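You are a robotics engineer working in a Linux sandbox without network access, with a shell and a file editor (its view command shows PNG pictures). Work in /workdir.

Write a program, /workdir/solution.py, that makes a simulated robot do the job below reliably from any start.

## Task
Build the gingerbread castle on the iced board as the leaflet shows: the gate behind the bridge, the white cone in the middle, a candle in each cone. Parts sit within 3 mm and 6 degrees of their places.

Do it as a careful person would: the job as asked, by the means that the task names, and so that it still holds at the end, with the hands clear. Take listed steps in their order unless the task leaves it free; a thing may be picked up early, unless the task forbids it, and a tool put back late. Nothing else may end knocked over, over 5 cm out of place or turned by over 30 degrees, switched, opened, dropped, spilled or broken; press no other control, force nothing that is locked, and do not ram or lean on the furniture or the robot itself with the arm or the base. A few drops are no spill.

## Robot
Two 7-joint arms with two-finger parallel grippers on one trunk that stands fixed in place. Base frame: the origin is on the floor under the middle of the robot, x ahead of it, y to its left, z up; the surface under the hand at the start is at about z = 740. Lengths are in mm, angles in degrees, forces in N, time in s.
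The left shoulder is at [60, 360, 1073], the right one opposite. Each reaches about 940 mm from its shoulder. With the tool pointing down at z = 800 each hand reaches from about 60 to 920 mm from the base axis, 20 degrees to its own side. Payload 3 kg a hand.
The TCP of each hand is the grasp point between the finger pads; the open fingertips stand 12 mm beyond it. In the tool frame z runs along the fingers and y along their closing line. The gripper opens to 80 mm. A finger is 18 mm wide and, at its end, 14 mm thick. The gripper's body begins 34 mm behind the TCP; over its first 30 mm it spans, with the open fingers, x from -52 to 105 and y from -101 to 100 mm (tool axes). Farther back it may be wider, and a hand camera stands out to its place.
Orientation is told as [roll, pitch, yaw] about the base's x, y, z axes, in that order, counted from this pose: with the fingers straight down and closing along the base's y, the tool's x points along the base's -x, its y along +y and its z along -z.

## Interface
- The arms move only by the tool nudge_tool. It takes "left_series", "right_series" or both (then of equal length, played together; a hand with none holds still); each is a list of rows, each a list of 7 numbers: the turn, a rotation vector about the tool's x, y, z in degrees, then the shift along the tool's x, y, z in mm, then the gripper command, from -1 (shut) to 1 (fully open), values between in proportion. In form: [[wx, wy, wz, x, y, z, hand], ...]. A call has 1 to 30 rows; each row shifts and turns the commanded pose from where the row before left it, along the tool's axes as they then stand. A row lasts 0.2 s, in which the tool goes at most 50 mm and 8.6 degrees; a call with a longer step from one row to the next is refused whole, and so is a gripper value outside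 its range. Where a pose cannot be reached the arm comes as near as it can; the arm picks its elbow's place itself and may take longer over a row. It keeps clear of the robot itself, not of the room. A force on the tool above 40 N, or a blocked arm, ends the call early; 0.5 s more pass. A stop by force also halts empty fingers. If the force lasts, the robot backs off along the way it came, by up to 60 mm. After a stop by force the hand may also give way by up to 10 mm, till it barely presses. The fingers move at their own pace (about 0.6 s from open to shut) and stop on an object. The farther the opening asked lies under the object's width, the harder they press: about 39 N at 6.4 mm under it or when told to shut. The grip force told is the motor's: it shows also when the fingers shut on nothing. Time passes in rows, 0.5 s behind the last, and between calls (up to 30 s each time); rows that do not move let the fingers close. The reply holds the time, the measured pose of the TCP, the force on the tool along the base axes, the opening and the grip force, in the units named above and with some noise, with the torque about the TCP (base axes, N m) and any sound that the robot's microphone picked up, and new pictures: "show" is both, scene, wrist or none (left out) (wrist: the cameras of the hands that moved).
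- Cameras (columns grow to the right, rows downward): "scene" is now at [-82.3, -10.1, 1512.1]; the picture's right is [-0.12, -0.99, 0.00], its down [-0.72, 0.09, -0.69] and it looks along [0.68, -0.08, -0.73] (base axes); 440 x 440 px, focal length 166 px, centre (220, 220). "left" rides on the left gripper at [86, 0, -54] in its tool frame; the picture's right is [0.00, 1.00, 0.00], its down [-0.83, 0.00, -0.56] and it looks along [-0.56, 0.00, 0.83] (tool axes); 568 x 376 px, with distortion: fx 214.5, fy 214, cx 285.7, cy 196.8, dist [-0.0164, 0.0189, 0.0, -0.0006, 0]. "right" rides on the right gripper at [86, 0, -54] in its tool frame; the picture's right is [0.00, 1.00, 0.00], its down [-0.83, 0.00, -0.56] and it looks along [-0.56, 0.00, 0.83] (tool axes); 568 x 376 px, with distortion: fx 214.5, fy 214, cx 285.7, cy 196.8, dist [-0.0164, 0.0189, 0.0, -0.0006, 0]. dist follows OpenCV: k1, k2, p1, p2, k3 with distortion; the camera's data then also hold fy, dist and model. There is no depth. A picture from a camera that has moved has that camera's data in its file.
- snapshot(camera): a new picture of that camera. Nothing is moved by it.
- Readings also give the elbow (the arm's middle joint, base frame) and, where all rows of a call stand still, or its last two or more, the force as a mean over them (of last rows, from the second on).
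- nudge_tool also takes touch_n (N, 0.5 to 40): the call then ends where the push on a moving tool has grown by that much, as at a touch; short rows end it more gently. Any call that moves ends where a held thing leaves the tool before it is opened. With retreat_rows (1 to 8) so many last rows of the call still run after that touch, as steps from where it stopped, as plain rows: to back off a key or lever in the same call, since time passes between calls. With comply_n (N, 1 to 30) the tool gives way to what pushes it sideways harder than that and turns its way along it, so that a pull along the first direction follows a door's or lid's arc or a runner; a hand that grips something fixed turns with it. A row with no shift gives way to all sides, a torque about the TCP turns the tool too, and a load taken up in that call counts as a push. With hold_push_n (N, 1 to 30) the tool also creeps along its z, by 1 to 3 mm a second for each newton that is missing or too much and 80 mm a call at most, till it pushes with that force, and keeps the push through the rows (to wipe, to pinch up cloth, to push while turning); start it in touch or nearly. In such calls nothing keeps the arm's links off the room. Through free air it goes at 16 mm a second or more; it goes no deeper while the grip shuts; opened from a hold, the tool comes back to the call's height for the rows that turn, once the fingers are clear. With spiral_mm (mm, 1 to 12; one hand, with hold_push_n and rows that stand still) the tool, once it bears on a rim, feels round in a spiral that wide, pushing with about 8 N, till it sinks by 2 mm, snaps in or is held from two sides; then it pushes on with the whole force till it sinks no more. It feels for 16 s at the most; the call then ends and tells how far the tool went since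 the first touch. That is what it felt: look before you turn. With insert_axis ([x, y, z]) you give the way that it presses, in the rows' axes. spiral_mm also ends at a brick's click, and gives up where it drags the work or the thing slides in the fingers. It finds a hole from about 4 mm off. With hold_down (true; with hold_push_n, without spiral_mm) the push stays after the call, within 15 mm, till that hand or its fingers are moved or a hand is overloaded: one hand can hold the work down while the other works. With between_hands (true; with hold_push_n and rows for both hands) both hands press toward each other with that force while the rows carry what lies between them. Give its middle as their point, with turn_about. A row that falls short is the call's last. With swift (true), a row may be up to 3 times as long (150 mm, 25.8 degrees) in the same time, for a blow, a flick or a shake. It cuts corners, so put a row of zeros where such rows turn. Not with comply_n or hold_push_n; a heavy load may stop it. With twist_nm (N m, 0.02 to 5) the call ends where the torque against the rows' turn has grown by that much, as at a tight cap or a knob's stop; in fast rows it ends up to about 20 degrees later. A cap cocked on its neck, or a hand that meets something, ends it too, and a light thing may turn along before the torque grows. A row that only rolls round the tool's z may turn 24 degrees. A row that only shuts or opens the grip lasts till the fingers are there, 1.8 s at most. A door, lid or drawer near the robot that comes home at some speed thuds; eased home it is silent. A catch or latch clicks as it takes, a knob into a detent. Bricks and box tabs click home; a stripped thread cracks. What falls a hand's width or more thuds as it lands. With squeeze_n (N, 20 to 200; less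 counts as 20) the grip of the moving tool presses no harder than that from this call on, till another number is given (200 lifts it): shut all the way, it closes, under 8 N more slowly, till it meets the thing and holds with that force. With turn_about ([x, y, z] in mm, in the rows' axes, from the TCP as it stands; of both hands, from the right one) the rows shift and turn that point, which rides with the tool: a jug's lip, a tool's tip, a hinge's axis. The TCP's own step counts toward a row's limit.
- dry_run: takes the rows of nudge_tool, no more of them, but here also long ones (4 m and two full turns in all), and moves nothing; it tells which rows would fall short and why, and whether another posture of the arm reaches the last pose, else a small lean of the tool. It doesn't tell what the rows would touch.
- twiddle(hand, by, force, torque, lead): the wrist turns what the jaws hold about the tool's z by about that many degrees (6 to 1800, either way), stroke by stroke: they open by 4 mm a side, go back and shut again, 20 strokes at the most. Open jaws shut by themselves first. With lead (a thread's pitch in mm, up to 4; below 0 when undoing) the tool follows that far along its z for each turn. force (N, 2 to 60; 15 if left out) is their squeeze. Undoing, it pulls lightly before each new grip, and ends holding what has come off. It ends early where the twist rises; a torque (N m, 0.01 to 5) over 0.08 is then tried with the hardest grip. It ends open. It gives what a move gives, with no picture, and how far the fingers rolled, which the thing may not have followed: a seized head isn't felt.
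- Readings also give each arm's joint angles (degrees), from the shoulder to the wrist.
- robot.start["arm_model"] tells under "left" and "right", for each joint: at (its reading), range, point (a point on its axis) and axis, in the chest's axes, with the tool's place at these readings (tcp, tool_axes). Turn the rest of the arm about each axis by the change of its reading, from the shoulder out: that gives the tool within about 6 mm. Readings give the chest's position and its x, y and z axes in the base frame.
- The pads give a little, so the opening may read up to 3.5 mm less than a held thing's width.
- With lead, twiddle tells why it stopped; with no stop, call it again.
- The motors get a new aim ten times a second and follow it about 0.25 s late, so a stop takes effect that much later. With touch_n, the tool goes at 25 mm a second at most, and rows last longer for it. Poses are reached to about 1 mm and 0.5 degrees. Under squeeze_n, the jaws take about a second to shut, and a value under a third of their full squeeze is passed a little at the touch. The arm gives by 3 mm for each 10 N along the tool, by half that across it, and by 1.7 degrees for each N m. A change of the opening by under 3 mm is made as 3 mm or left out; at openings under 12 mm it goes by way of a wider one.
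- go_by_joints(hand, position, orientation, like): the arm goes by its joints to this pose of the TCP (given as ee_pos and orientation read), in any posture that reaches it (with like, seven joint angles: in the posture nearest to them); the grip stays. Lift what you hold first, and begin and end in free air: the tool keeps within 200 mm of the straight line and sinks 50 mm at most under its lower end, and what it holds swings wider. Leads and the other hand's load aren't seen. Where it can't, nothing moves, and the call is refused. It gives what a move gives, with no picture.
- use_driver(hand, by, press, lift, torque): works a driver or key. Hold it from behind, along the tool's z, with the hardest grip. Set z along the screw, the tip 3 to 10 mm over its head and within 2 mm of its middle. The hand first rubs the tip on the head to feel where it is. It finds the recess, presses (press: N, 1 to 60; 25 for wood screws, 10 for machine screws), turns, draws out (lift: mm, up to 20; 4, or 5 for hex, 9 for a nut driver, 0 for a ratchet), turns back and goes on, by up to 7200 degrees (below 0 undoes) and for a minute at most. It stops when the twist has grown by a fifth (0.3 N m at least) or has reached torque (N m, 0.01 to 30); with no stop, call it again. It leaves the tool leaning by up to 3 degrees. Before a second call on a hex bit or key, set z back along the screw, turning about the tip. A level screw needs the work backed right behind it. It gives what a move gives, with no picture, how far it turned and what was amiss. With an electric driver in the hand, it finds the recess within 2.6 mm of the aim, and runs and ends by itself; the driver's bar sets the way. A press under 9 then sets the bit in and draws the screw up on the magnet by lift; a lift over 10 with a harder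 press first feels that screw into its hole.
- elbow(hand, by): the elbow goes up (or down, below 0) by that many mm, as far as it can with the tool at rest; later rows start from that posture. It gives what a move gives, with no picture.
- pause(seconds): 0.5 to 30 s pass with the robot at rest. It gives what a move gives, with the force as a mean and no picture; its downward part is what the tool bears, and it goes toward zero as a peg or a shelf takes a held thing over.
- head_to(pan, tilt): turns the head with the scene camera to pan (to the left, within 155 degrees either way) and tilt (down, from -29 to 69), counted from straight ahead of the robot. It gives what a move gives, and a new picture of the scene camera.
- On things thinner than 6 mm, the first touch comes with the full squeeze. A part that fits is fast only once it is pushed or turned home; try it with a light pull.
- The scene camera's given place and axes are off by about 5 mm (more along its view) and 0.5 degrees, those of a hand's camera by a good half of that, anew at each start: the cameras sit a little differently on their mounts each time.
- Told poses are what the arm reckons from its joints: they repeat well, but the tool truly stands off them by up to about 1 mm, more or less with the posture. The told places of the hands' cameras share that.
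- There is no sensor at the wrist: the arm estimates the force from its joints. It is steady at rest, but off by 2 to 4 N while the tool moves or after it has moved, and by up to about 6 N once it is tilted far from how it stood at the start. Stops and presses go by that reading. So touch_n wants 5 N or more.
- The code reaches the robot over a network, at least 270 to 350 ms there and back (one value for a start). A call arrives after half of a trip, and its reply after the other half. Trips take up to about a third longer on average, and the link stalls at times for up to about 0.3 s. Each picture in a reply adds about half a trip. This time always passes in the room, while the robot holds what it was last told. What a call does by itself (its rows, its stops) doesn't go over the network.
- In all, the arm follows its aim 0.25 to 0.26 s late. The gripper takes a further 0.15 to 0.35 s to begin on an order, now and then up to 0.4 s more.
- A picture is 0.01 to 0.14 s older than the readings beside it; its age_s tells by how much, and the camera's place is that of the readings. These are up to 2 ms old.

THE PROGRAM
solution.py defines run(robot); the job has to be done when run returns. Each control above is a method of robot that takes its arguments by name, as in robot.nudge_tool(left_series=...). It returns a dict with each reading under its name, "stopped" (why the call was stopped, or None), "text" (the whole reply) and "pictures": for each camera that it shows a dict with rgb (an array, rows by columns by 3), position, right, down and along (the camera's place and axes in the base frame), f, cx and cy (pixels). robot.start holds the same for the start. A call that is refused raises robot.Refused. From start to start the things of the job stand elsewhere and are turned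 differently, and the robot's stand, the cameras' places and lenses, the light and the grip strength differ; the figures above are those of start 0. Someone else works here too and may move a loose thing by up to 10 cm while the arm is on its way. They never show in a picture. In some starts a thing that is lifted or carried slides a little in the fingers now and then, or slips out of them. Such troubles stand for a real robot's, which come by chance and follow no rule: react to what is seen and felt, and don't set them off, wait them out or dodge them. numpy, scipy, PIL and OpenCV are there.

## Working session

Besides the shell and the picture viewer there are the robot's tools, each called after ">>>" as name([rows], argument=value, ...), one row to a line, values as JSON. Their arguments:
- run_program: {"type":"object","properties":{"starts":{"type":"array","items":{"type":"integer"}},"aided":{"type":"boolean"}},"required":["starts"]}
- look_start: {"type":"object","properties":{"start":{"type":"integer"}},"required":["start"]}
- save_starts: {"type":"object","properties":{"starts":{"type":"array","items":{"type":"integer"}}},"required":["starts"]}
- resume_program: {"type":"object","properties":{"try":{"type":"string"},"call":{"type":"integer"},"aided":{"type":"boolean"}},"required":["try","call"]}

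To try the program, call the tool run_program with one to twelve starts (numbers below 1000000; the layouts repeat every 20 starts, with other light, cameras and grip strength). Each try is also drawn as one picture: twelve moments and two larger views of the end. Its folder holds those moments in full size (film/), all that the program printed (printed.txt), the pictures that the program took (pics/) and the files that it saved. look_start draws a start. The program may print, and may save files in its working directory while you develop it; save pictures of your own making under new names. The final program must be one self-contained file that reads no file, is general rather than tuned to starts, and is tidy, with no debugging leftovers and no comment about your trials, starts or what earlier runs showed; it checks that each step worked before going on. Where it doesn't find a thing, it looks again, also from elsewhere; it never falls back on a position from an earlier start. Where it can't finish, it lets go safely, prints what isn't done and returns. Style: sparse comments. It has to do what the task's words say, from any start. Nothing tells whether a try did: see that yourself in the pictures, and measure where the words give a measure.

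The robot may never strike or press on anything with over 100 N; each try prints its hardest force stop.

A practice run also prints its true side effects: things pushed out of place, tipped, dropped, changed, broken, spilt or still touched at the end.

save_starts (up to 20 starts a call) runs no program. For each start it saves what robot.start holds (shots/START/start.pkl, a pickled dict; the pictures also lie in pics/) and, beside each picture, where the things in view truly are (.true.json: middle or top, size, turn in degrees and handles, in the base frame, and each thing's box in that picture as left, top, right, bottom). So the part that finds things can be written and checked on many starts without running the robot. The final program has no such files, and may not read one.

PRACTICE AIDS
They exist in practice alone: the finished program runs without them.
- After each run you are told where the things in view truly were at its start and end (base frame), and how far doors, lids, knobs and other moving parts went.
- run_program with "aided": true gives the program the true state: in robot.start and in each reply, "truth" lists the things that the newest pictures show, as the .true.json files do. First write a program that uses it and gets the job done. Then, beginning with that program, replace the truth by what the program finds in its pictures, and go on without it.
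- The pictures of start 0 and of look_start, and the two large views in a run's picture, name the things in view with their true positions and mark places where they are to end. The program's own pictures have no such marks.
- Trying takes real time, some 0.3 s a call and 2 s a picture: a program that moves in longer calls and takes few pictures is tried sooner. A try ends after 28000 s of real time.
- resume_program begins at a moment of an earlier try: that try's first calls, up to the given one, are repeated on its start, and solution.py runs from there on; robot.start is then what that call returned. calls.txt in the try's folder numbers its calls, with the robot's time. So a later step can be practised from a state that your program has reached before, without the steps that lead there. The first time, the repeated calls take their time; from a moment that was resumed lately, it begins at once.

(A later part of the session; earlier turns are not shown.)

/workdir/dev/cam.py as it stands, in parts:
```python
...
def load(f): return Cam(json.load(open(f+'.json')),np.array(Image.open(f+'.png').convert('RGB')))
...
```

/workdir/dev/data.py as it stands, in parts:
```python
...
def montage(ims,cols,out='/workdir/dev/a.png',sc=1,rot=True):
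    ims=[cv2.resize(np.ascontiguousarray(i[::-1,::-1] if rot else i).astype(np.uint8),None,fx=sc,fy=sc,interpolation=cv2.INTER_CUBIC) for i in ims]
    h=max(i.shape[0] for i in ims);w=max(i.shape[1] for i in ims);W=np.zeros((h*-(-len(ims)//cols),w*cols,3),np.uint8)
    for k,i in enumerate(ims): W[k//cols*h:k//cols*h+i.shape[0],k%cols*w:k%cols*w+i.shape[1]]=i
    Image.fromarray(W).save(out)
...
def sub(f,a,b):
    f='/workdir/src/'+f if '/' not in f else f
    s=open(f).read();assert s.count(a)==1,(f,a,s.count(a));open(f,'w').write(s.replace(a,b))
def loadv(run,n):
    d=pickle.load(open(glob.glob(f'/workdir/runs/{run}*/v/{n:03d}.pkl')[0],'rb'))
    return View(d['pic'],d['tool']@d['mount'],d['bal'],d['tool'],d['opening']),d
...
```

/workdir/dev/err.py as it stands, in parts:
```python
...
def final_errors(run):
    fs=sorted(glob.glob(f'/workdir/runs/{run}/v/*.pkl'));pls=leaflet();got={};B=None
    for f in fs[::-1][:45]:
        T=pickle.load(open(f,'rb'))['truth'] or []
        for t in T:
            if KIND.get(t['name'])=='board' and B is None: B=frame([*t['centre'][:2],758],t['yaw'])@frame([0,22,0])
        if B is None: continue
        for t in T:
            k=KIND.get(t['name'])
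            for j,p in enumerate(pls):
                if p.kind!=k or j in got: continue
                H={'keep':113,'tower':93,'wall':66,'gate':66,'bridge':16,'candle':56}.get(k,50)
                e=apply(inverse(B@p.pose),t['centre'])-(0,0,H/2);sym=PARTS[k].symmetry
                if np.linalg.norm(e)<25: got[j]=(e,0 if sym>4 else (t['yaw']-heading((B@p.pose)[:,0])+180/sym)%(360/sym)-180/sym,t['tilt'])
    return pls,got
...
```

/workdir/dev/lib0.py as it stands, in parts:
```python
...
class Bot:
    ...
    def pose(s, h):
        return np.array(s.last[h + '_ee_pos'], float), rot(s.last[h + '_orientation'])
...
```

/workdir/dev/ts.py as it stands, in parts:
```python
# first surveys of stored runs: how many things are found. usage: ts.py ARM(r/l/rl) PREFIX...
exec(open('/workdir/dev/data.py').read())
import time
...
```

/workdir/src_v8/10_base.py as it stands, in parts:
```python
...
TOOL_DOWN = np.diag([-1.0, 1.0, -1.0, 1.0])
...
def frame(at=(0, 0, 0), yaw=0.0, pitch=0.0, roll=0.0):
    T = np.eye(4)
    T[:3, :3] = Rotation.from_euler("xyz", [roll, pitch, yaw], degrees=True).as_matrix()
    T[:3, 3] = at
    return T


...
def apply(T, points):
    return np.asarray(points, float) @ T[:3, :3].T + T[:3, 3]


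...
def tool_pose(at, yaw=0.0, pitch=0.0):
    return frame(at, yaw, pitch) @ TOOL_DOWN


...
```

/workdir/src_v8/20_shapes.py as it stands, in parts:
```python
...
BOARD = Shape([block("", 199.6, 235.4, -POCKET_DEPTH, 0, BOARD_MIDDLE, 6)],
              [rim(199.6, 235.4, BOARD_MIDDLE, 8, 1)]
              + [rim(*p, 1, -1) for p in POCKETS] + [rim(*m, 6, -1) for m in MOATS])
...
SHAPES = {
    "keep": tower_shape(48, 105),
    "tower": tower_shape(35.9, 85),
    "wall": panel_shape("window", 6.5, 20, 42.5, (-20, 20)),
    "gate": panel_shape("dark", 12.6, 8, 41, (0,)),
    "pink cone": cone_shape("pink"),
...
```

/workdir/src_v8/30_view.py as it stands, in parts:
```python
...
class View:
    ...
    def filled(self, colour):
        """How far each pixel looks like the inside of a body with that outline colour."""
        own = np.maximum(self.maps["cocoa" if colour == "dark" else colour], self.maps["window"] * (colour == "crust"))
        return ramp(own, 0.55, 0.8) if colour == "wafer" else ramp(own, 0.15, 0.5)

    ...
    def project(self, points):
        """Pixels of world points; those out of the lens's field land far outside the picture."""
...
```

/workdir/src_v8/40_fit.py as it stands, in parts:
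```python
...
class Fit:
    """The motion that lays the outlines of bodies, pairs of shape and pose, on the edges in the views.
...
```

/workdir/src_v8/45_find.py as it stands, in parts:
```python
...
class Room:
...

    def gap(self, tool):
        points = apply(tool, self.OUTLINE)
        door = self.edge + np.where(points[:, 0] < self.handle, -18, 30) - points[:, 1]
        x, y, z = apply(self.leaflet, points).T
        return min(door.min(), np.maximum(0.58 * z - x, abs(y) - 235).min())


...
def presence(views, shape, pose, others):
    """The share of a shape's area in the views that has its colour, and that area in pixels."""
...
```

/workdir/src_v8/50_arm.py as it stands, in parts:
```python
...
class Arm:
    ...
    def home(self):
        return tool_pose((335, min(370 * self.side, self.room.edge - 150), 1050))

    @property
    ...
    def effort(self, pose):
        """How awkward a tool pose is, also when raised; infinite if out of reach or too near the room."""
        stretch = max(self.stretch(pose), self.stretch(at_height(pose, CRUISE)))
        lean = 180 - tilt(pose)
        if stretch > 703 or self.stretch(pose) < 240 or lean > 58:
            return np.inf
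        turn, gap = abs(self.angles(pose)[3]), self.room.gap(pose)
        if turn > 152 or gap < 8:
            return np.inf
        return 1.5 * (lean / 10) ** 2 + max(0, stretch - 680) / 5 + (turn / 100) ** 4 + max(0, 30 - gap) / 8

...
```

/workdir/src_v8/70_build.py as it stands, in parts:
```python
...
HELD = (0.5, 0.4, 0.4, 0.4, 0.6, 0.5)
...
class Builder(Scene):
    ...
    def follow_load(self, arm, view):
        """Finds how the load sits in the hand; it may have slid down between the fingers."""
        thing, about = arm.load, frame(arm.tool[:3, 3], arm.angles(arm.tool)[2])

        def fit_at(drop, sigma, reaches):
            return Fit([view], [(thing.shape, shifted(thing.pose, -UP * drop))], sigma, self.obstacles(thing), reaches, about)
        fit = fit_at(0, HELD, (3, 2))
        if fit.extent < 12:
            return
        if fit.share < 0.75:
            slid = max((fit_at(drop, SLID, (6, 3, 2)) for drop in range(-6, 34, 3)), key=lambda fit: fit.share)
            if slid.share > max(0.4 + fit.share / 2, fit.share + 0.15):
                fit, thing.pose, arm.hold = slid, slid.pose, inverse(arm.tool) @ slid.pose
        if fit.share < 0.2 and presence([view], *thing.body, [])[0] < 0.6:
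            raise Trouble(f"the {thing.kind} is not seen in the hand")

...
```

```bash
cd /workdir; cat dev/data.py | sed -n 1,60p; for s in 161 164 168; do echo == $s; grep -n -B6 -A3 "^TROUBLE" runs/023_start$s/log.txt | cut -c1-190; done
```

```text
import sys,glob,pickle,re,numpy as np
for f in sorted(glob.glob('/workdir/src/[0-9]*.py')): exec(compile(open(f).read(),f,'exec'))
from PIL import Image
NOM=np.eye(4);NOM[:3,:3]=np.array([[0,1,0],[-.8272,0,-.562],[-.562,0,.8272]]).T;NOM[:3,3]=[86,0,-54]
KIND={'big gingerbread tower':'keep','grooved gingerbread tower':'tower','gingerbread gate panel':'gate','gingerbread window panel':'wall','chocolate bridge':'bridge','pink wafer cone':'pink cone','white wafer cone':'white cone','birthday candle':'candle','iced cake board':'board'}
def toolof(r,h):
    a=r[h+'_orientation'];return frame(r[h+'_ee_pos'],a[2],a[1],a[0])@TOOL_DOWN
def truthof(L):
    T={}
    for l in L:
        for t in l[2].get('truth',[]): T[(t['name'],tuple(t['centre']))]=t
    out=[]
    for t in T.values():
        k=KIND[t['name']];P=frame([*t['centre'][:2],t['foot_top_z'][0]],t['yaw'])
        if k=='board': P=at_height(P,758)@frame([0,22,0])
        out.append((k,P))
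    return out
def shape(k): return BOARD if k=='board' else SHAPES[k]
PAL={'green':(0,120,0),'icing':(0,110,0),'blue':(0,80,255),'crust':(255,60,0),'wafer':(220,200,0),'pink':(255,0,200),'cocoa':(0,200,200),'white':(90,90,90),'window':(0,0,255)}
def classpic(v): return np.clip(sum(v.maps[k][...,None]*np.array(c) for k,c in PAL.items()),0,255).astype(np.uint8)
def montage(ims,cols,out='/workdir/dev/a.png',sc=1,rot=True):
    ims=[cv2.resize(np.ascontiguousarray(i[::-1,::-1] if rot else i).astype(np.uint8),None,fx=sc,fy=sc,interpolation=cv2.INTER_CUBIC) for i in ims]
    h=max(i.shape[0] for i in ims);w=max(i.shape[1] for i in ims);W=np.zeros((h*-(-len(ims)//cols),w*cols,3),np.uint8)
    for k,i in enumerate(ims): W[k//cols*h:k//cols*h+i.shape[0],k%cols*w:k%cols*w+i.shape[1]]=i
    Image.fromarray(W).save(out)
def loadrun(d): return pickle.load(open(f'/workdir/runs/{d}/log.pkl','rb'))
def viewof(l,mount=NOM,bal=NEUTRAL):
    n,c,r,last=l;tool=toolof(last,c);return View(r['pictures'][c],tool@mount,bal,tool,last[c+'_opening'])
def greenbal(vs):
    x=np.vstack([v.rgb[v.maps['icing']>.9] for v in vs]);return np.median(chroma(x),axis=1)-GREEN,np.median(x.mean(1))
np.set_printoptions(precision=2,suppress=True,linewidth=200)
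def draw(v,items,S=3):
    im=cv2.resize(v.rgb.astype(np.uint8),None,fx=S,fy=S,interpolation=cv2.INTER_CUBIC)
    for i,(sh,P) in enumerate(items):
        p,n,c,s=outline(v,sh,P,v.hand+[o for j,o in enumerate(items) if j!=i]);px=v.project(p);g,cl=find_edges(v,px,n,c,2)
        for q,gg,cc in zip(px,g,cl): cv2.circle(im,tuple(((q+.5)*S-.5).round().astype(int)),1,(0,255,255) if cc>.3 and abs(gg)<.7 else (255,255,0) if cc>.3 else (255,0,255),-1)
    return im
def calibrate(L,h,T,sel=('cal',)):
    vs=[viewof(l) for l in L if l[1]==h and l[0] in sel];bal=greenbal(vs)
    for v in vs:v.set_balance(bal)
    B=[P for k,P in T if k=='board'][0]
    f=Fit(vs,[(BOARD,B)],(20,20,.3,.05,.05,5),[],reaches=(10,10,6,4,2.5,2,2),lens_sigma=(4,4,6,.7,.7,.7))
    return f,bal,vs,B
def sub(f,a,b):
    f='/workdir/src/'+f if '/' not in f else f
    s=open(f).read();assert s.count(a)==1,(f,a,s.count(a));open(f,'w').write(s.replace(a,b))
def loadv(run,n):
    d=pickle.load(open(glob.glob(f'/workdir/runs/{run}*/v/{n:03d}.pkl')[0],'rb'))
    return View(d['pic'],d['tool']@d['mount'],d['bal'],d['tool'],d['opening']),d
def itemsof(d): return [(SHAPES[k],P) for k,P,_,_ in d['things']]+[(BOARD,d['board'])]
class _R:
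    class Refused(Exception): pass
def mkbuilder(start):
    r=_R();r.start=pickle.load(open(f'/workdir/shots/{start%20}/start.pkl','rb'));b=Builder(r);b.find_board();return b
def builder(run,n):
    v,d=loadv(run,n);b=mkbuilder(int(glob.glob(f'/workdir/runs/{run}*')[0].split('start')[-1]));b.board=d['board'];b.trays=d.get('trays',[]);b.sockets=d.get('sockets',[])
    for k,P,pl,_ in d['things']:
        t=Thing(k,P);b.things.append(t)
        if pl is not None: t.place=b.places[pl];t.place.thing=t
    return b
== 161
261-      fit pink cone [ 1.   0.9  0.2 -0.   0.  -0. ] q0.65 n129 sd [0.4 0.1 0.4 0.  0.  0. ] 
262-    feel False err [ 0.7 -0.  -0.2] [ 0.4 -0.1  0.2] F [-1.3, -0.1, 1.3]
263-  look 81 right [446.7 186.1 762.5] [ -0.3 -10.1  14.8] open 44.0 t=627 elb [ 356. -248. 1153.]
264-      fit pink cone [-0.   0.3  0.2 -0.  -0.   0. ] q0.47 n101 sd [0.4 0.2 0.3 0.  0.  0. ] 
265-      fit pink cone [-0.4  0.3  0.4 -0.   0.   0. ] q0.50 n101 sd [0.6 0.1 0.3 0.  0.  0. ] 
266-    stop right None ['right hand out of reach, approached as far as the arm can: row 4 (row 4: the arm would meet the other arm; short by 10.0 mm and 0.0 degrees)'] [-1.3, 0.9, 0.3] t=63
267:TROUBLE the right arm fell short call 308
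268-    stop right None ['right hand out of reach, approached as far as the arm can: row 1 (row 1: the arm would meet the other arm; short by 8.0 mm and 0.0 degrees)'] [-1.5, 0.6, 0.2] t=634
269:TROUBLE the right arm fell short call 310
270-  look 82 right [633.5 101.5 861.9] [  0.2 -10.   82.3] open 31.0 t=642 elb [ 329. -255. 1226.]
271-      fit pink cone [-0.1 -0.1  0.1 -0.   0.1  0. ] q0.79 n77 sd [0.3 0.1 0.3 0.3 0.5 0.5] 
272-    feel False err [ 0.8 -0.4 -0.3] [ 0.   0.2 -0.4] F [-1.6, 1.3, 1.3]
== 164
218-      fit bridge [0. 0. 0. 0. 0. 0.] q0.00 n0 sd [3.  3.  0.6 0.  0.  1.5] 
219-  look 69 left [557.  -99.8 920. ] [ -0.3 -19.8   7.1] open 29.2 t=522 elb [ 201.  191. 1315.]
220-      fit bridge [ 0.3  0.3  0.5 -0.2  0.   0.1] q0.33 n59 sd [0.3 0.4 0.3 0.4 0.6 0.5] 
221-      fit board [ 0.9 -0.7  0.1  0.   0.  -0. ] q0.66 n657 sd [0.1 0.1 0.2 0.1 0.1 0.1] 
222-    feel False err [ 0.2  0.2 -0.7] [-0.3 -0.2  0.1] F [1.6, -0.4, 0.6]
223-  look 70 left [ 556.9 -101.3  787.7] [  0.3 -20.3   6.9] open 29.2 t=527 elb [ 228.  141. 1247.]
224:TROUBLE the bridge is not seen in the hand call 259
225-  look 71 left [ 556.2 -101.5  918.6] [  0.3 -20.3   6.9] open 29.2 t=533 elb [ 197.  186. 1313.]
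226-      fit bridge [ 0.2  0.3  0.5 -0.2  0.   0.1] q0.32 n59 sd [0.3 0.4 0.3 0.4 0.6 0.5] 
227-      fit board [ 0.1 -0.2  0.2 -0.   0.  -0. ] q0.68 n658 sd [0.1 0.1 0.2 0.1 0.1 0.1] 
== 168
22-      fit keep [ 0.1  0.2 -0.2  0.  -0.  -0.1] q0.88 n148 sd [0.2 0.1 0.3 0.  0.  0.4] 
23-    feel False err [-0.4 -0.1 -0.1] [-0.   0.3  0.1] F [-0.4, -2.0, -1.7]
24-  look 15 left [667.7 281.5 826.6] [  0.    0.3 -90.4] open 70.0 t=112 elb [ 294.  331. 1299.]
25-      fit keep [ 0.  -0.2 -0.1  0.  -0.  -0.2] q0.75 n123 sd [0.2 0.1 0.1 0.  0.  0.4] 
26-      fit keep [ 0.1 -0.3 -0.1  0.  -0.  -0.4] q0.75 n124 sd [0.2 0.1 0.1 0.  0.  0.5] 
27-    stop left stopped in row 5 (left hand): the held thing left the tool [] [0.3, 0.9, -0.8] t=117 [668.  281.6 947.5] open 28.7
28:TROUBLE the left arm was stopped: stopped in row 5 (left hand): the held thing left the tool; the commanded pose is now the measured one call 41
29-  look 16 left [563.7 295.3 952.9] [-0.2 -5.2 -7.3] open 79.3 t=123 elb [ 147.  348. 1388.]
30-  look 17 left [664.5 288.7 958.9] [  0.   20.3 -67.2] open 79.3 t=128 elb [ 257.  318. 1330.]
31-  look 18 left [642.8 248.6 955.5] [ 0.  10.1 52.4] open 79.3 t=134 elb [ 231.  319. 1349.]
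--
145-      fit panel [0.1 0.1 0.2 0.  0.  0. ] q0.81 n203 sd [0.4 0.1 0.4 0.  0.  0.1] 
146-      fit panel [0.4 0.1 0.2 0.  0.  0. ] q0.81 n203 sd [0.7 0.1 0.5 0.  0.  0.1] 
147-    feel False err [ 0.1 -0.2  0.9] [-0.1 -0.1 -0.1] F [-0.2, 0.2, 2.1]
148-  look 51 right [ 496.6 -292.2  790.9] [ 0.1 -0.1 87.6] open 28.1 t=398 elb [ 235. -337. 1348.]
149-      fit panel [-0.1  0.1  0.1  0.  -0.  -0. ] q0.68 n181 sd [0.4 0.1 0.4 0.  0.  0.1] 
150-      fit panel [-0.9  0.1  0.2 -0.   0.   0. ] q0.69 n181 sd [0.8 0.1 0.4 0.  0.  0.1] 
151:TROUBLE the wall has slipped out of the hand call 181
152-    SLIP call 181 [ 496.2 -292.2  883.8] [ 0.1 -0.1 87.6] t=403 stopped in row 4 (right hand): the held thing left the tool; the commanded pose is now the measured one []
153-  look 52 right [ 392.4 -308.5  952.9] [ 0.  -5.1  8.9] open 80.0 t=408 elb [ -26. -342. 1388.]
154-  look 53 right [ 493.6 -299.1  959.5] [-0.1 20.1 68.8] open 80.0 t=413 elb [ 122. -341. 1393.]
```

```bash
cd /workdir && cat > dev/fin.py <<'EOF'
# crops of the last inspection looks: fin.py PREFIX [first last]
exec(open('/workdir/dev/data.py').read())
runs=sorted(x.split('/')[-1] for x in glob.glob(f'/workdir/runs/{sys.argv[1]}*'))
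if len(sys.argv)>2: runs=runs[int(sys.argv[2]):int(sys.argv[3])]
ims=[]
for run in runs:
    n=max(int(f[-7:-4]) for f in glob.glob(f'/workdir/runs/{run}/v/*.pkl'))
    for k in (n-2,n-1):
        v,d=loadv(run,k);c=v.project(apply(d['board'],[(0,-15,60)]))[0].astype(int)
        im=np.pad(v.rgb,((150,150),(150,150),(0,0)))[c[1]+150-95:c[1]+150+95,c[0]+150-105:c[0]+150+105]
        im=cv2.resize(np.ascontiguousarray(im[::-1,::-1]).astype(np.uint8),None,fx=1.6,fy=1.6,interpolation=cv2.INTER_CUBIC)
        cv2.putText(im,run[-3:],(4,16),0,.55,(255,255,0),2);ims.append(im)
montage(ims,4,rot=False)
EOF
python3 dev/fin.py 023 0 6; cp dev/a.png dev/b.png; python3 dev/fin.py 023 6 12
```

```text
(no output)
```

View /workdir/dev/b.png

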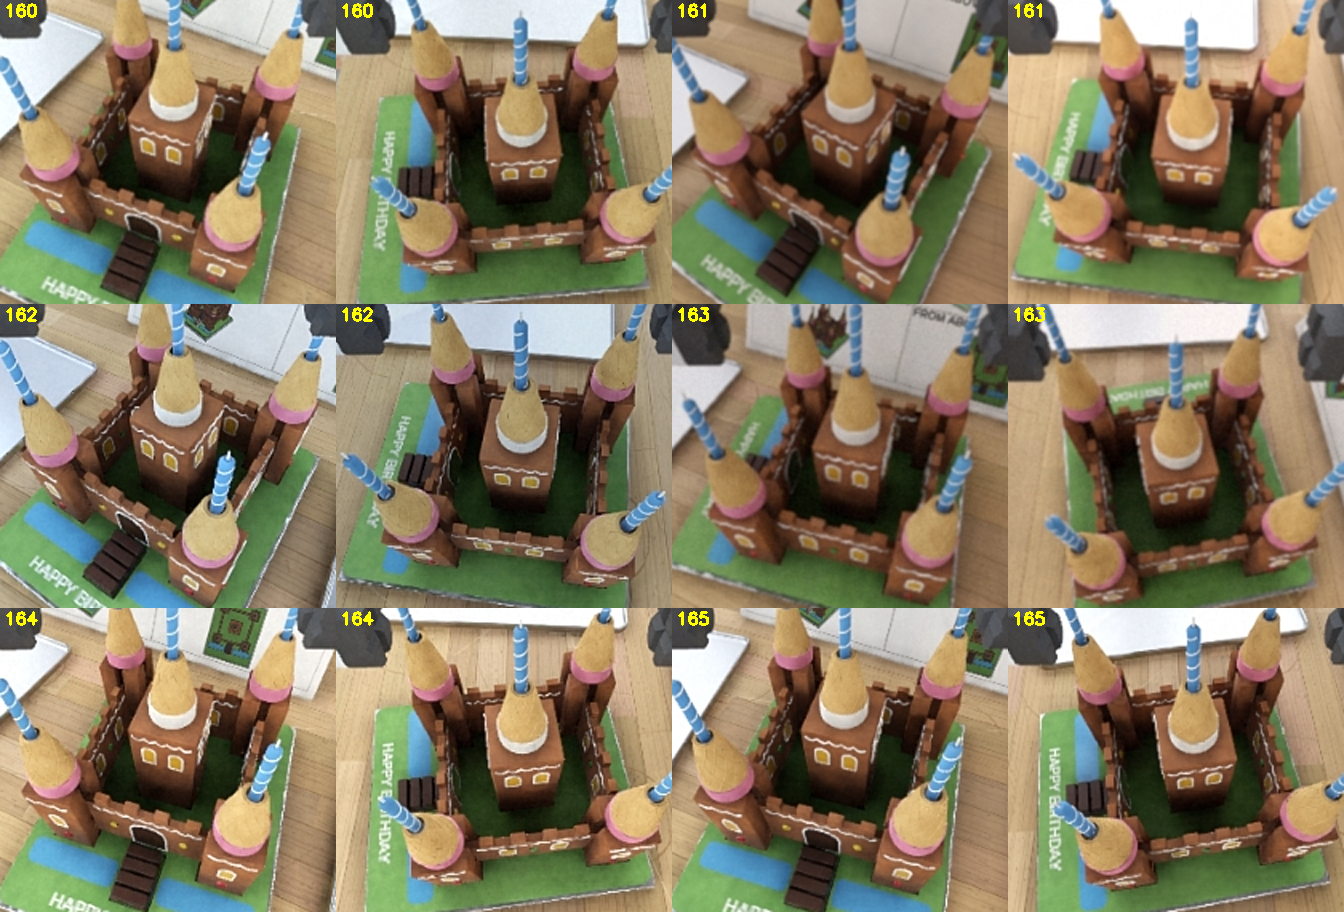

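View /workdir/dev/a.png

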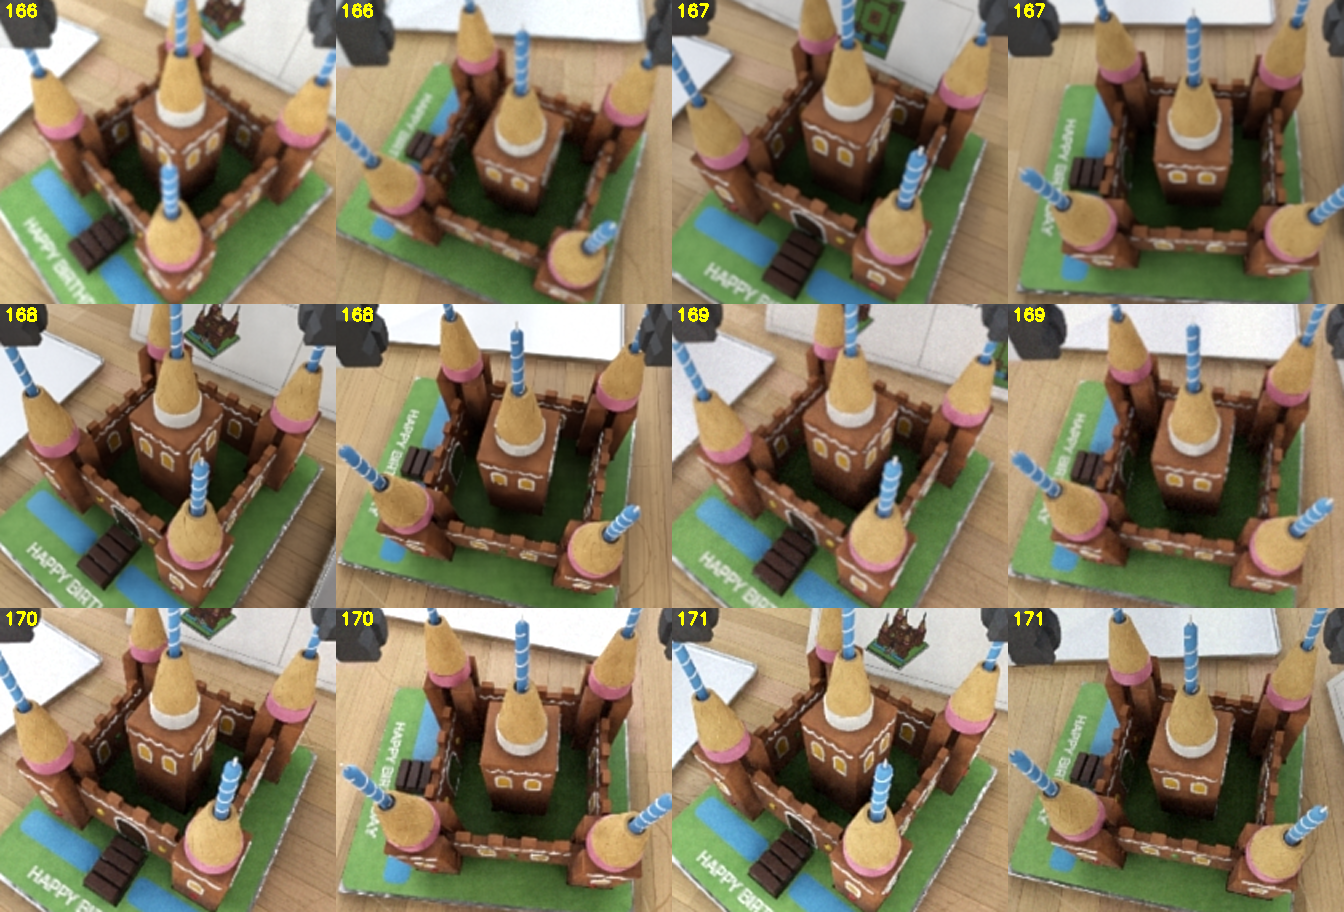

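```bash
cd /workdir && cat > dev/t3.py <<'EOF'
exec(open('/workdir/dev/data.py').read())
ims=[]
for run in sorted(x.split('/')[-1] for p in ('018','023') for x in glob.glob(f'/workdir/runs/{p}*')):
    out=[]
    for f in sorted(glob.glob(f'/workdir/runs/{run}/v/*.pkl'))[55:95]:
        d=pickle.load(open(f,'rb'))
        h=[P for k,P,_,held in d['things'] if held and k=='bridge']
        if h:
            v,d=loadv(run,int(f[-7:-4]));others=[(SHAPES[k],P) for k,P,_,held in d['things'] if not held]+[(BOARD,d['board'])]
            ft=Fit([v],[(SHAPES['bridge'],h[0])],HELD,others,(3,2));p=presence([v],SHAPES['bridge'],h[0],[])
            out.append('%.2f/%.2f'%(ft.share,p[0]))
            if p[0]<.6 and ft.share<.25:
                c=v.project(h[0][None,:3,3])[0].astype(int);s=np.s_[c[1]-45:c[1]+45,c[0]-60:c[0]+60]
                ims+=[v.rgb[s]*1.5,v.filled('dark')[s][...,None]*np.full(3,255)]
    print(run,*out)
montage([np.clip(i,0,255) for i in ims[:12]],4,sc=2.5)
EOF
python3 dev/t3.py; sed -n 1,126p src/30_view.py
```

```text
018_start130 0.34/0.93 0.33/0.75
018_start140 0.40/0.85 0.39/0.80
018_start141 0.07/0.58 0.07/0.57 0.16/0.45 0.61/0.72 0.12/0.82 0.16/0.87
018_start142
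018_start143 0.48/0.73 0.23/0.98
018_start144 0.39/0.82 0.41/0.62
018_start145 0.36/0.90 0.18/0.64
018_start146 0.36/0.79 0.34/0.97
018_start147 0.52/0.85 0.39/0.64
018_start148 0.42/0.84 0.26/0.87
018_start154 0.38/0.87 0.34/0.51
018_start157 0.40/0.85 0.22/0.69
023_start160 0.52/0.95 0.31/0.65
023_start161 0.36/0.87 0.22/0.91
023_start162 0.40/0.80 0.27/0.78
023_start163 0.42/0.80 0.17/0.98
023_start164 0.33/0.81 0.19/0.56 0.32/0.80 0.20/0.54
023_start165 0.35/0.92 0.24/0.59
023_start166 0.27/0.76 0.17/0.86
023_start167 0.42/0.85 0.31/0.74
023_start168 0.45/0.98 0.20/0.91
023_start169 0.44/0.90 0.37/0.85
023_start170 0.50/0.95 0.19/0.87
023_start171 0.42/0.81 0.33/0.85


# ---------------------------------------------------------------- pictures

GREEN = np.array([-0.29, -0.51])
NEUTRAL = (np.zeros(2), 135.0)


def chroma(rgb):
    level = np.log(rgb + 10)
    return level[..., 0] - level[..., 1], level[..., 2] - level[..., 1]


def ramp(x, none, full):
    return np.clip((x - none) / (full - none), 0, 1)


def colours(rgb, balance):
    """How far each pixel has each of the colours, from 0 to 1."""
    cast, level = balance
    red, blue = chroma(rgb)
    red, blue, light = red - cast[0], blue - cast[1], rgb.mean(-1) / level
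    tint = np.hypot(red, blue)
    green = ramp(red, -0.06, -0.18) * ramp(blue, -0.1, -0.3)
    return {
        "green": green,
        "icing": green * ramp(light, 0.35, 0.6),
        "blue": ramp(blue - red, 0.15, 0.4) * ramp(red, 0.05, -0.1),
        "crust": ramp(red, 0.25, 0.36) * ramp(blue, -0.1, -0.22) * ramp(light, 1.35, 1.1),
        "wafer": ramp(blue, -0.12, -0.42) * ramp(red, -0.05, 0.08) * ramp(red, 0.42, 0.32),
        "pink": ramp(red + blue, 0.25, 0.45) * ramp(blue, -0.05, 0.05),
        "cocoa": ramp(light, 0.75, 0.55) * ramp(red, 0.06, 0.15) * ramp(blue, -0.22, -0.13) * ramp(blue, 0.14, 0.06),
        "dark": ramp(light, 0.8, 0.5) * ramp(red, -0.12, 0.04),
        "white": ramp(tint, 0.2, 0.1) * ramp(light, 0.7, 1.0),
        "window": ramp(blue, -0.55, -0.7) * ramp(red, 0.0, 0.1),
        "pad": ramp(light, 0.95, 0.6) * ramp(tint, 0.3, 0.2),
    }


def lookup(image, pixels):
    """Interpolated values of an image at pixels; zero outside it."""
    flat = pixels.reshape(-1, 2).astype(np.float32)
    rows = np.zeros((-(-max(len(flat), 1) // 512) * 512, 2), np.float32)
    rows[:len(flat)] = flat
    values = cv2.remap(image, rows.reshape(-1, 512, 2), None, cv2.INTER_LINEAR)
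    return values.reshape(len(rows), -1)[:len(flat)].reshape(pixels.shape[:-1] + image.shape[2:])


class View:
    """A picture, the pose of its camera and the hand that shows in it."""

    def __init__(self, picture, pose, balance=NEUTRAL, tool=None, opening=None):
        self.rgb = np.asarray(picture["rgb"], np.float32)
        self.light = (self.rgb / 255) ** 2.2
        self.size = np.array(self.rgb.shape[1::-1])
        self.focal = np.array([picture["f"], picture.get("fy", picture["f"])])
        self.centre = np.array([picture["cx"], picture["cy"]]) - 0.5
        self.dist = np.asarray(picture.get("dist", np.zeros(5)), float)
        self.pose, self.tool, self.opening = pose, tool, opening
        self.hand = [] if tool is None else [(hand_shape(round(opening), False), tool)]
        self.set_balance(balance)

    def set_balance(self, balance):
        self.balance = balance
        self.maps = {k: np.float32(m) for k, m in colours(cv2.GaussianBlur(self.rgb, (0, 0), 0.6), balance).items()}

    def filled(self, colour):
        """How far each pixel looks like the inside of a body with that outline colour."""
        own = np.maximum(self.maps["cocoa" if colour == "dark" else colour], self.maps["window"] * (colour == "crust"))
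        return ramp(own, 0.55, 0.8) if colour == "wafer" else ramp(own, 0.15, 0.5)

    @property
    def eye(self):
        return self.pose[:3, 3]

    def project(self, points):
        """Pixels of world points; those out of the lens's field land far outside the picture."""
        P = (points - self.eye) @ self.pose[:3, :3]
        depth = np.maximum(P[..., 2], 1e-3)
        x, y = np.clip(P[..., 0] / depth, -2, 2), np.clip(P[..., 1] / depth, -2, 2)
        k1, k2, p1, p2, k3 = self.dist
        r = x * x + y * y
        gain = 1 + r * (k1 + r * (k2 + r * k3))
        u = x * gain + 2 * p1 * x * y + p2 * (r + 2 * x * x)
        v = y * gain + 2 * p2 * x * y + p1 * (r + 2 * y * y)
        return np.stack([u, v], -1) * self.focal + self.centre

    def on_level(self, pixels, z):
        """Where the rays of these pixels meet the height z."""
        flat = (np.asarray(pixels, float) - self.centre) / self.focal
        flat = cv2.undistortPoints(flat[:, None], np.eye(3), self.dist)[:, 0]
        ray = np.c_[flat, np.ones(len(flat))] @ self.pose[:3, :3].T
        return self.eye + ray * ((z - self.eye[2]) / np.minimum(ray[:, 2], -1e-3))[:, None]

    def inside(self, pixels, margin=0):
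        return ((pixels >= margin) & (pixels <= self.size - 1 - margin)).all(-1)

    def blind(self, others):
        """The pixels that the hand and these shapes cover."""
        mask = np.zeros(self.rgb.shape[:2], np.uint8)
        for shape, pose in [*self.hand, *others]:
            for solid in shape.solids:
                points = apply(pose, solid.edges[:, 0])
                points = points[(points - self.eye) @ self.pose[:3, 2] > 5]
                if len(points):
                    cv2.fillConvexPoly(mask, cv2.convexHull(np.int32(self.project(points).round())), 1)
        return cv2.dilate(mask, np.ones((3, 3), np.uint8))

    def warmth(self, others):
        """Two maps: how far each pixel that is not covered has the table's warm colour, and which those are."""
        open_ = 1 - self.blind(others)
        red, blue = np.moveaxis(self.rgb[..., ::2] * np.exp(-self.balance[0]), -1, 0)
        return np.float32(np.dstack([ramp(red - blue, 15, 50) * open_, open_]))

    def sees(self, points, others=(), margin=2):
        seen = self.inside(self.project(points), margin)
        for shape, pose in others:
            seen[seen] = ~shape.hides(pose, self.eye, points[seen], 1.0)
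        return seen


def told_pose(picture):
    pose = np.eye(4)
    pose[:3, :3] = Rotation.from_matrix(np.c_[picture["right"], picture["down"], picture["along"]]).as_matrix()
    pose[:3, 3] = picture["position"]
    return pose
```

View /workdir/dev/a.png

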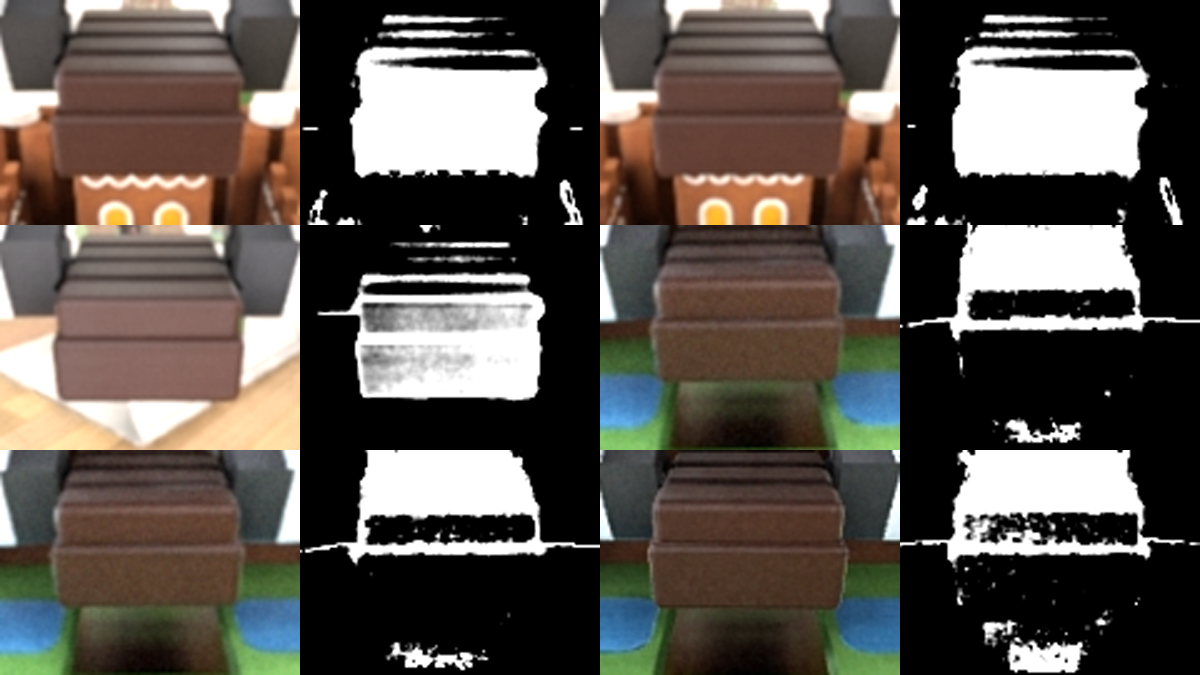

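```bash
cd /workdir && python3 - <<'EOF'
import sys; sys.path.insert(0,'dev')
from ed import sub
sub('src/70_build.py','presence([view], *thing.body, [])[0] < 0.6','presence([view], *thing.body, [])[0] < 0.3')
EOF
sed -n 255,285p runs/023_start161/log.txt | grep -v "fit" | cut -c1-260
cat > dev/t4.py <<'EOF'
exec(open('/workdir/dev/data.py').read())
for run in sorted(x.split('/')[-1] for p in ('017','018','023') for x in glob.glob(f'/workdir/runs/{p}*')):
    fs=sorted(glob.glob(f'/workdir/runs/{run}/s/*.pkl'))
    if not fs: continue
    edge=pickle.load(open(fs[0],'rb'))['room']['edge'];home={'right':np.array([335,min(370,edge-150)]),'left':np.array([335,-370])};best={}
    for l in open(f'/workdir/runs/{run}/log.txt'):
        m=re.match(r'  look \d+ (\w+) \[(.*?)\] \[(.*?)\]',l)
        if m:
            p,a=np.array(m[2].split(),float),np.array(m[3].split(),float);T=frame(p,a[2],a[1],a[0])@TOOL_DOWN
            w=p-207*T[:3,2];d=np.linalg.norm(w[:2]-home[m[1]])
            if d<best.get(m[1],(999,))[0]: best[m[1]]=(round(d),p.round(),a.round())
    print(run,round(home['right'][1]),best['right'],best['left'][0], 'MEET' if 'meet the other' in open(f'/workdir/runs/{run}/log.txt').read() else '')
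EOF
python3 dev/t4.py
```

```text
  look 79 right [693.6 -87.9 918.3] [ 0.2 -0.  64.6] open 44.0 t=610 elb [ 287. -267. 1289.]
PLAN 12 pink cone right direct cost 4.3 grasp 2 [-10.  15.] [-10.  35.] short 0.0 1.8s
    stop right None ['right hand out of reach, approached as far as the arm can: row 11 (row 11: the arm would meet the other arm; short by 8.0 mm and 1.0 degrees)'] [-1.9, -0.5, 1.3] t=619 [450.5 179.3 922.1] open 44.0
  look 80 right [445.2 185.4 824.6] [ 0.3 -9.9 15.2] open 44.0 t=622 elb [ 349. -262. 1189.]
    feel False err [ 0.7 -0.  -0.2] [ 0.4 -0.1  0.2] F [-1.3, -0.1, 1.3]
  look 81 right [446.7 186.1 762.5] [ -0.3 -10.1  14.8] open 44.0 t=627 elb [ 356. -248. 1153.]
    stop right None ['right hand out of reach, approached as far as the arm can: row 4 (row 4: the arm would meet the other arm; short by 10.0 mm and 0.0 degrees)'] [-1.3, 0.9, 0.3] t=632 [446.9 185.6 885.7] open 31.0
TROUBLE the right arm fell short call 308
    stop right None ['right hand out of reach, approached as far as the arm can: row 1 (row 1: the arm would meet the other arm; short by 8.0 mm and 0.0 degrees)'] [-1.5, 0.6, 0.2] t=634 [446.8 185.9 885.3] open 31.0
TROUBLE the right arm fell short call 310
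  look 82 right [633.5 101.5 861.9] [  0.2 -10.   82.3] open 31.0 t=642 elb [ 329. -255. 1226.]
    feel False err [ 0.8 -0.4 -0.3] [ 0.   0.2 -0.4] F [-1.6, 1.3, 1.3]
  look 83 right [633.3 101.1 773.5] [-0.1 -9.9 82.9] open 31.0 t=647 elb [ 346. -241. 1177.]
    feel False err [-0.2 -0.2  0.3] [ 0.1 -0.3  0.1] F [-1.4, 0.4, 1.3]
    near err [ 0.5  0.2 -0.6] [0.1 0.2 0.1]
    feel False err [ 0.6 -0.2  2.1] [-0.2 -0.1 -0.1] F [-0.4, 0.9, 3.9]
  look 84 right [632.5 101.7 824.8] [  0.2 -10.2  82.6] open 44.0 t=656 elb [ 336. -250. 1208.]
PLAN 12 pink cone right direct cost 3.8 grasp 1 [10.  97.5] [10. 35.] short 0.0 0.9s
  look 85 right [632.6 100.9 825. ] [-0.1 10.2 97.2] open 44.0 t=664 elb [ 306. -179. 1188.]
    feel False err [-0.6 -0.6 -0. ] [ 0.1  0.2 -0.2] F [-1.1, 0.7, 1.8]
  look 86 right [632.3 100.  762.1] [-0.1 10.2 97.7] open 44.0 t=669 elb [ 315. -171. 1152.]
017_start123 290 (135, array([448., 216., 763.]), array([-0.,  0., 30.])) 294 
017_start128 370 (134, array([438., 283., 826.]), array([-0., -0., 30.])) 365 
017_start129 370 (142, array([443., 279., 826.]), array([ 0.,  0., 30.])) 375 
017_start130 370 (415, array([570.,   9., 898.]), array([  0.,  -5., -29.])) 387 
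017_start131 336 (171, array([442., 202., 825.]), array([-0., -0., 30.])) 315 
017_start132 370 (365, array([541.,  68., 934.]), array([ 0.,  0., 82.])) 159 
017_start133 370 (205, array([506., 256., 762.]), array([-0., -0., 30.])) 368 
017_start134 231 (207, array([542., 217., 826.]), array([-0.,  0., 45.])) 269 
017_start135 331 (205, array([513., 229., 762.]), array([-0., -0., 30.])) 344 
017_start136 370 (324, array([ 453.,   69., 1000.]), array([ 0., -0., 95.])) 139 
017_start138 339 (206, array([493., 207., 762.]), array([ 0., -0., 30.])) 304 
017_start139 370 (342, array([564.,  95., 898.]), array([  0.,  -5., -22.])) 226 
018_start130 370 (406, array([586.,  52., 933.]), array([ 0.,  0., 90.])) 386 
018_start140 341 (204, array([506., 229., 763.]), array([-0.,  0., 30.])) 303 
018_start141 235 (104, array([446., 185., 825.]), array([ -0., -10.,  30.])) 244 
018_start142 370 (329, array([641., 180., 808.]), array([ -0., -10.,  -3.])) 394 
018_start143 290 (135, array([448., 216., 762.]), array([ 0.,  0., 30.])) 294 
018_start144 345 (298, array([570., 162., 762.]), array([ 0.,  0., 90.])) 300 
018_start145 240 (180, array([496., 162., 763.]), array([ 0., -0., 45.])) 299 
018_start146 341 (209, array([486., 198., 825.]), array([  0.,  -0., 105.])) 331 
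018_start147 342 (143, array([432., 237., 825.]), array([ 0., -0., 30.])) 304 
018_start148 370 (136, array([440., 283., 763.]), array([-0.,  0., 30.])) 363 
018_start154 237 (209, array([542., 217., 825.]), array([ 0.,  0., 45.])) 270 
018_start157 287 (247, array([590., 202., 825.]), array([  0., -10.,  30.])) 349 
023_start160 354 (211, array([506., 229., 762.]), array([-0., -0., 30.])) 302 
023_start161 237 (97, array([447., 186., 762.]), array([ -0., -10.,  15.])) 248 MEET
023_start162 370 (185, array([495., 279., 825.]), array([ 0.,  0., 30.])) 201 
023_start163 291 (136, array([448., 216., 763.]), array([ 0., -0., 30.])) 294 
023_start164 339 (187, array([502., 255., 763.]), array([ 0., -0., 30.])) 299 
023_start165 237 (178, array([497., 162., 825.]), array([ 0., -0., 45.])) 297 
023_start166 337 (205, array([485., 198., 763.]), array([ -0.,  -0., 105.])) 331 
023_start167 334 (139, array([433., 237., 763.]), array([ 0.,  0., 30.])) 304 
023_start168 370 (135, array([438., 283., 763.]), array([ 0., -0., 30.])) 364 
023_start169 370 (141, array([443., 279., 825.]), array([ 0.,  0., 30.])) 376 
023_start170 370 (265, array([558., 225., 763.]), array([ 0.,  0., 90.])) 387 
023_start171 337 (172, array([442., 203., 763.]), array([-0.,  0., 30.])) 317 
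```

```bash
cd /workdir && python3 - <<'EOF'
import sys; sys.path.insert(0,'dev')
from ed import sub
sub('src/45_find.py','''    def gap(self, tool):
        points = apply(tool, self.OUTLINE)
''','''    def home(self, side):
        return np.array([335, min(370 * side, self.edge - 150), 1050])

    def gap(self, tool):
        points = apply(tool, self.OUTLINE)
''')
sub('src/50_arm.py','''        return tool_pose((335, min(370 * self.side, self.room.edge - 150), 1050))
''','''        return tool_pose(self.room.home(self.side))
''')
sub('src/50_arm.py','''if out of reach or too near the room."""''','''if out of reach or too near the room or other arm."""''')
sub('src/50_arm.py','''        if turn > 152 or gap < 8:
''','''        wrist = pose[:3, 3] - 207 * pose[:3, 2]
        if turn > 152 or gap < 8 or np.linalg.norm((wrist - self.room.home(-self.side))[:2]) < 125:
''')
EOF
cat dev/plansim.py | sed -n 1,40p; cat dev/mcl2.py; cat dev/tl.py
```

```text
exec(open('/workdir/dev/data.py').read())
import json,time
def layout(s):
    T=[]
    for c in ('scene','left','right'): T+=json.load(open(f'/workdir/shots/{s}/pics/000_{c}.true.json'))['things']
    return truthof([(0,0,{'truth':T})])
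ref=builder('009_start0',14).things;K0=frame(ref[9].pose[:3,3],-93);P0=[t for t in ref if t.kind=='wall']
def sim(s,mod=None):
    L=layout(s);b=mkbuilder(s);b.board=[P for k,P in L if k=='board'][0];K=[P for k,P in L if k=='keep'][0]
    pan=[(k,P) for k,P in L if k in('wall','gate')];pan0=[t.pose for t in ref if t.kind in('wall','gate')]
    R0=frame(np.mean([p[:3,3] for p in pan0],0),-95);R=frame(np.mean([p[:3,3] for k,p in pan],0),heading(pan[0][1][:,0]))
    b.things=[Thing(k,P) for k,P in pan]+[Thing(t.kind,(R@inverse(R0) if t.kind=='candle' else K@inverse(K0))@t.pose) for t in ref if t.kind not in('wall','gate')]
    found=[t for t in b.things if t.kind not in('wall','gate','candle')]
    b.trays=[at_height(K@frame(yaw=90)@frame((-112,0,0)),TABLE),at_height(R@frame(yaw=90)@frame((-32,0,0)),TABLE)]
    if mod: mod(b)
    st=dict(gap=99,stretch=0,rows=0,turn=0)
    def move(self,*path,pace=45):
        for g in path:
            for p in self.between(self.tool,g,pace): st['gap']=min(st['gap'],b.room.gap(p));(b.room.gap(p)<8 and print('tight',self.name,p[:3,3],np.array(self.angles(p)),b.room.gap(p),st['rows']));st['stretch']=max(st['stretch'],self.stretch(p));st['rows']+=1;st['turn']=max(st['turn'],abs(self.angles(p)[3]))
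            self.tool=g
        if self.load: self.load.pose=self.tool@self.hold
    Arm.move=move;Arm.straighten=lambda s:None;b.sockets=[(t.kind,t.pose) for t in b.things if PARTS[t.kind].socket];Arm.can_follow=lambda *a:True;Arm.look=lambda s:None
    for arm in b.arms:
        for turn in (60,0,-60): b.look_at(arm,b.centre,turn,-5 if abs(turn)>20 else -15,240)
        for side in SURVEY: b.look_at(arm,b.centre+(0,315*arm.side,0),*side)
    out=[];t0=time.time()
    try:
      while place:=b.next_place():
        p=b.plan(place);d=p.place is not None;a=p.arm;th=p.thing;th.pose=p.pick.pose
        b.travel(a,at_height(p.pick.tool,th.top+32));a.tool=p.pick.tool;a.load,a.hold=th,inverse(a.tool)@th.pose
        b.travel(a,shifted(p.put.tool,UP*(14+PARTS[th.kind].entry)));a.load=None;th.pose=p.put.pose;a.tool=at_height(p.put.tool,th.top+32)
        if d: th.place=place;place.thing=th
        out.append(('' if d else '*')+th.kind[0]+a.name[0].upper()+('%.0f'%p.cost if p.cost>3 else '')+('^%.0f'%hand_gap(p.pick.tool,PARTS[th.kind].before,[(RIMS,t) for t in b.trays]) if 'cone' in th.kind else '')+('/%d'%(180-tilt(p.put.tool)+.5) if tilt(p.put.tool)<175 else ''))
    except Trouble as e: out.append(str(e))
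    print(s,' '.join(out),{k:int(v) for k,v in st.items()},'%.0fs'%(time.time()-t0))
if __name__=='__main__':
    for s in map(int,sys.argv[1:] or range(20)): sim(s)
exec(open('/workdir/dev/mcl.py').read().split("if __name__")[0])
kind=sys.argv[1]
for seed in range(int(sys.argv[2]),int(sys.argv[3])):
    b,t,p=scene(seed%20,kind,seed);t0=time.time();O=b.obstacles(t)
    anyp=plan_transfer(b.arms,t,[t.pose],O,b.burden)
    r=b.plan_raising(t,p);s=''
    if r.arm:
        g=gap_between(hand_shape(PARTS[kind].before),r.then.pick.tool,[(hand_shape(PARTS[kind].width),r.put.tool)],60)
        s='%s g%d %s %s -> g%d %s %s %s gap %.0f'%(r.arm.name,r.grasp,np.round(r.arm.angles(r.pick.tool)),np.round(r.arm.angles(r.put.tool)),r.then.grasp,np.round(r.then.arm.angles(r.then.pick.tool)),np.round(r.then.arm.angles(r.then.put.tool)[1:3]),'place' if r.then.place else 'rest',g)
    print(kind,seed,'n',len([x for x in b.loose if x.kind==kind]),'pick %.0f raise %.0f'%(anyp.cost,r.cost),s.replace('. ',' ').replace('  ',' '),'%.0fs'%(time.time()-t0),flush=True)
exec(open('dev/data.py').read())
import time
ims=[]
for run,n in (('018_start142',33),('014_start61',20),('014_start61',25),('014_start62',32),('014_start66',35),('014_start73',25),('014_start73',30),('014_start61',30),('014_start72',26)):
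    vs,ds=zip(*[loadv(run,n+k) for k in range(3)]);b=builder(run,n);vs=list(vs)
    c=np.mean([v.on_level([(284,188)],750)[0] for v in vs],0)
    sp=Search(vs,c,b.board);t0=time.time()
    _s=Scene.settle;log=[]
    def st(self,views,thing):
        f=_s(self,views,thing);log.append((round(f.share,2),round(f.support),thing.middle.round().tolist(),round(tilt(thing.pose))));return f
    Scene.settle=st
    f=b.search_kinds(sp,['tower'],True);Scene.settle=_s
    T=[(t['centre'],t['tilt'],t['yaw']) for d in ds for t in d['truth'] or [] if 'grooved' in t['name'] and t['tilt']>30][:3]
    print(run,n,'%.0fs'%(time.time()-t0),sorted(log)[::-1][:4],'T',T)
    for t in f[:1]:
        print('    flip',b.refit(vs,t.end_for_end(),(20,20,5,3,8,20),but=t).share,b.refit(vs,t,(20,20,5,3,8,20)).share,identify(vs,'tower',t.pose,b.bodies(t))[2])
    P=f[0].middle if f else c
    for v in vs:
        im=draw(v,[t.body for t in f]+[t.body for t in b.things if t not in f],2);u,w=(v.project(P[None])[0]*2).astype(int);u=np.clip(u,130,1000);w=np.clip(w,130,620)
        ims.append(im[w-130:w+130,u-130:u+130])
montage(ims,6)
```

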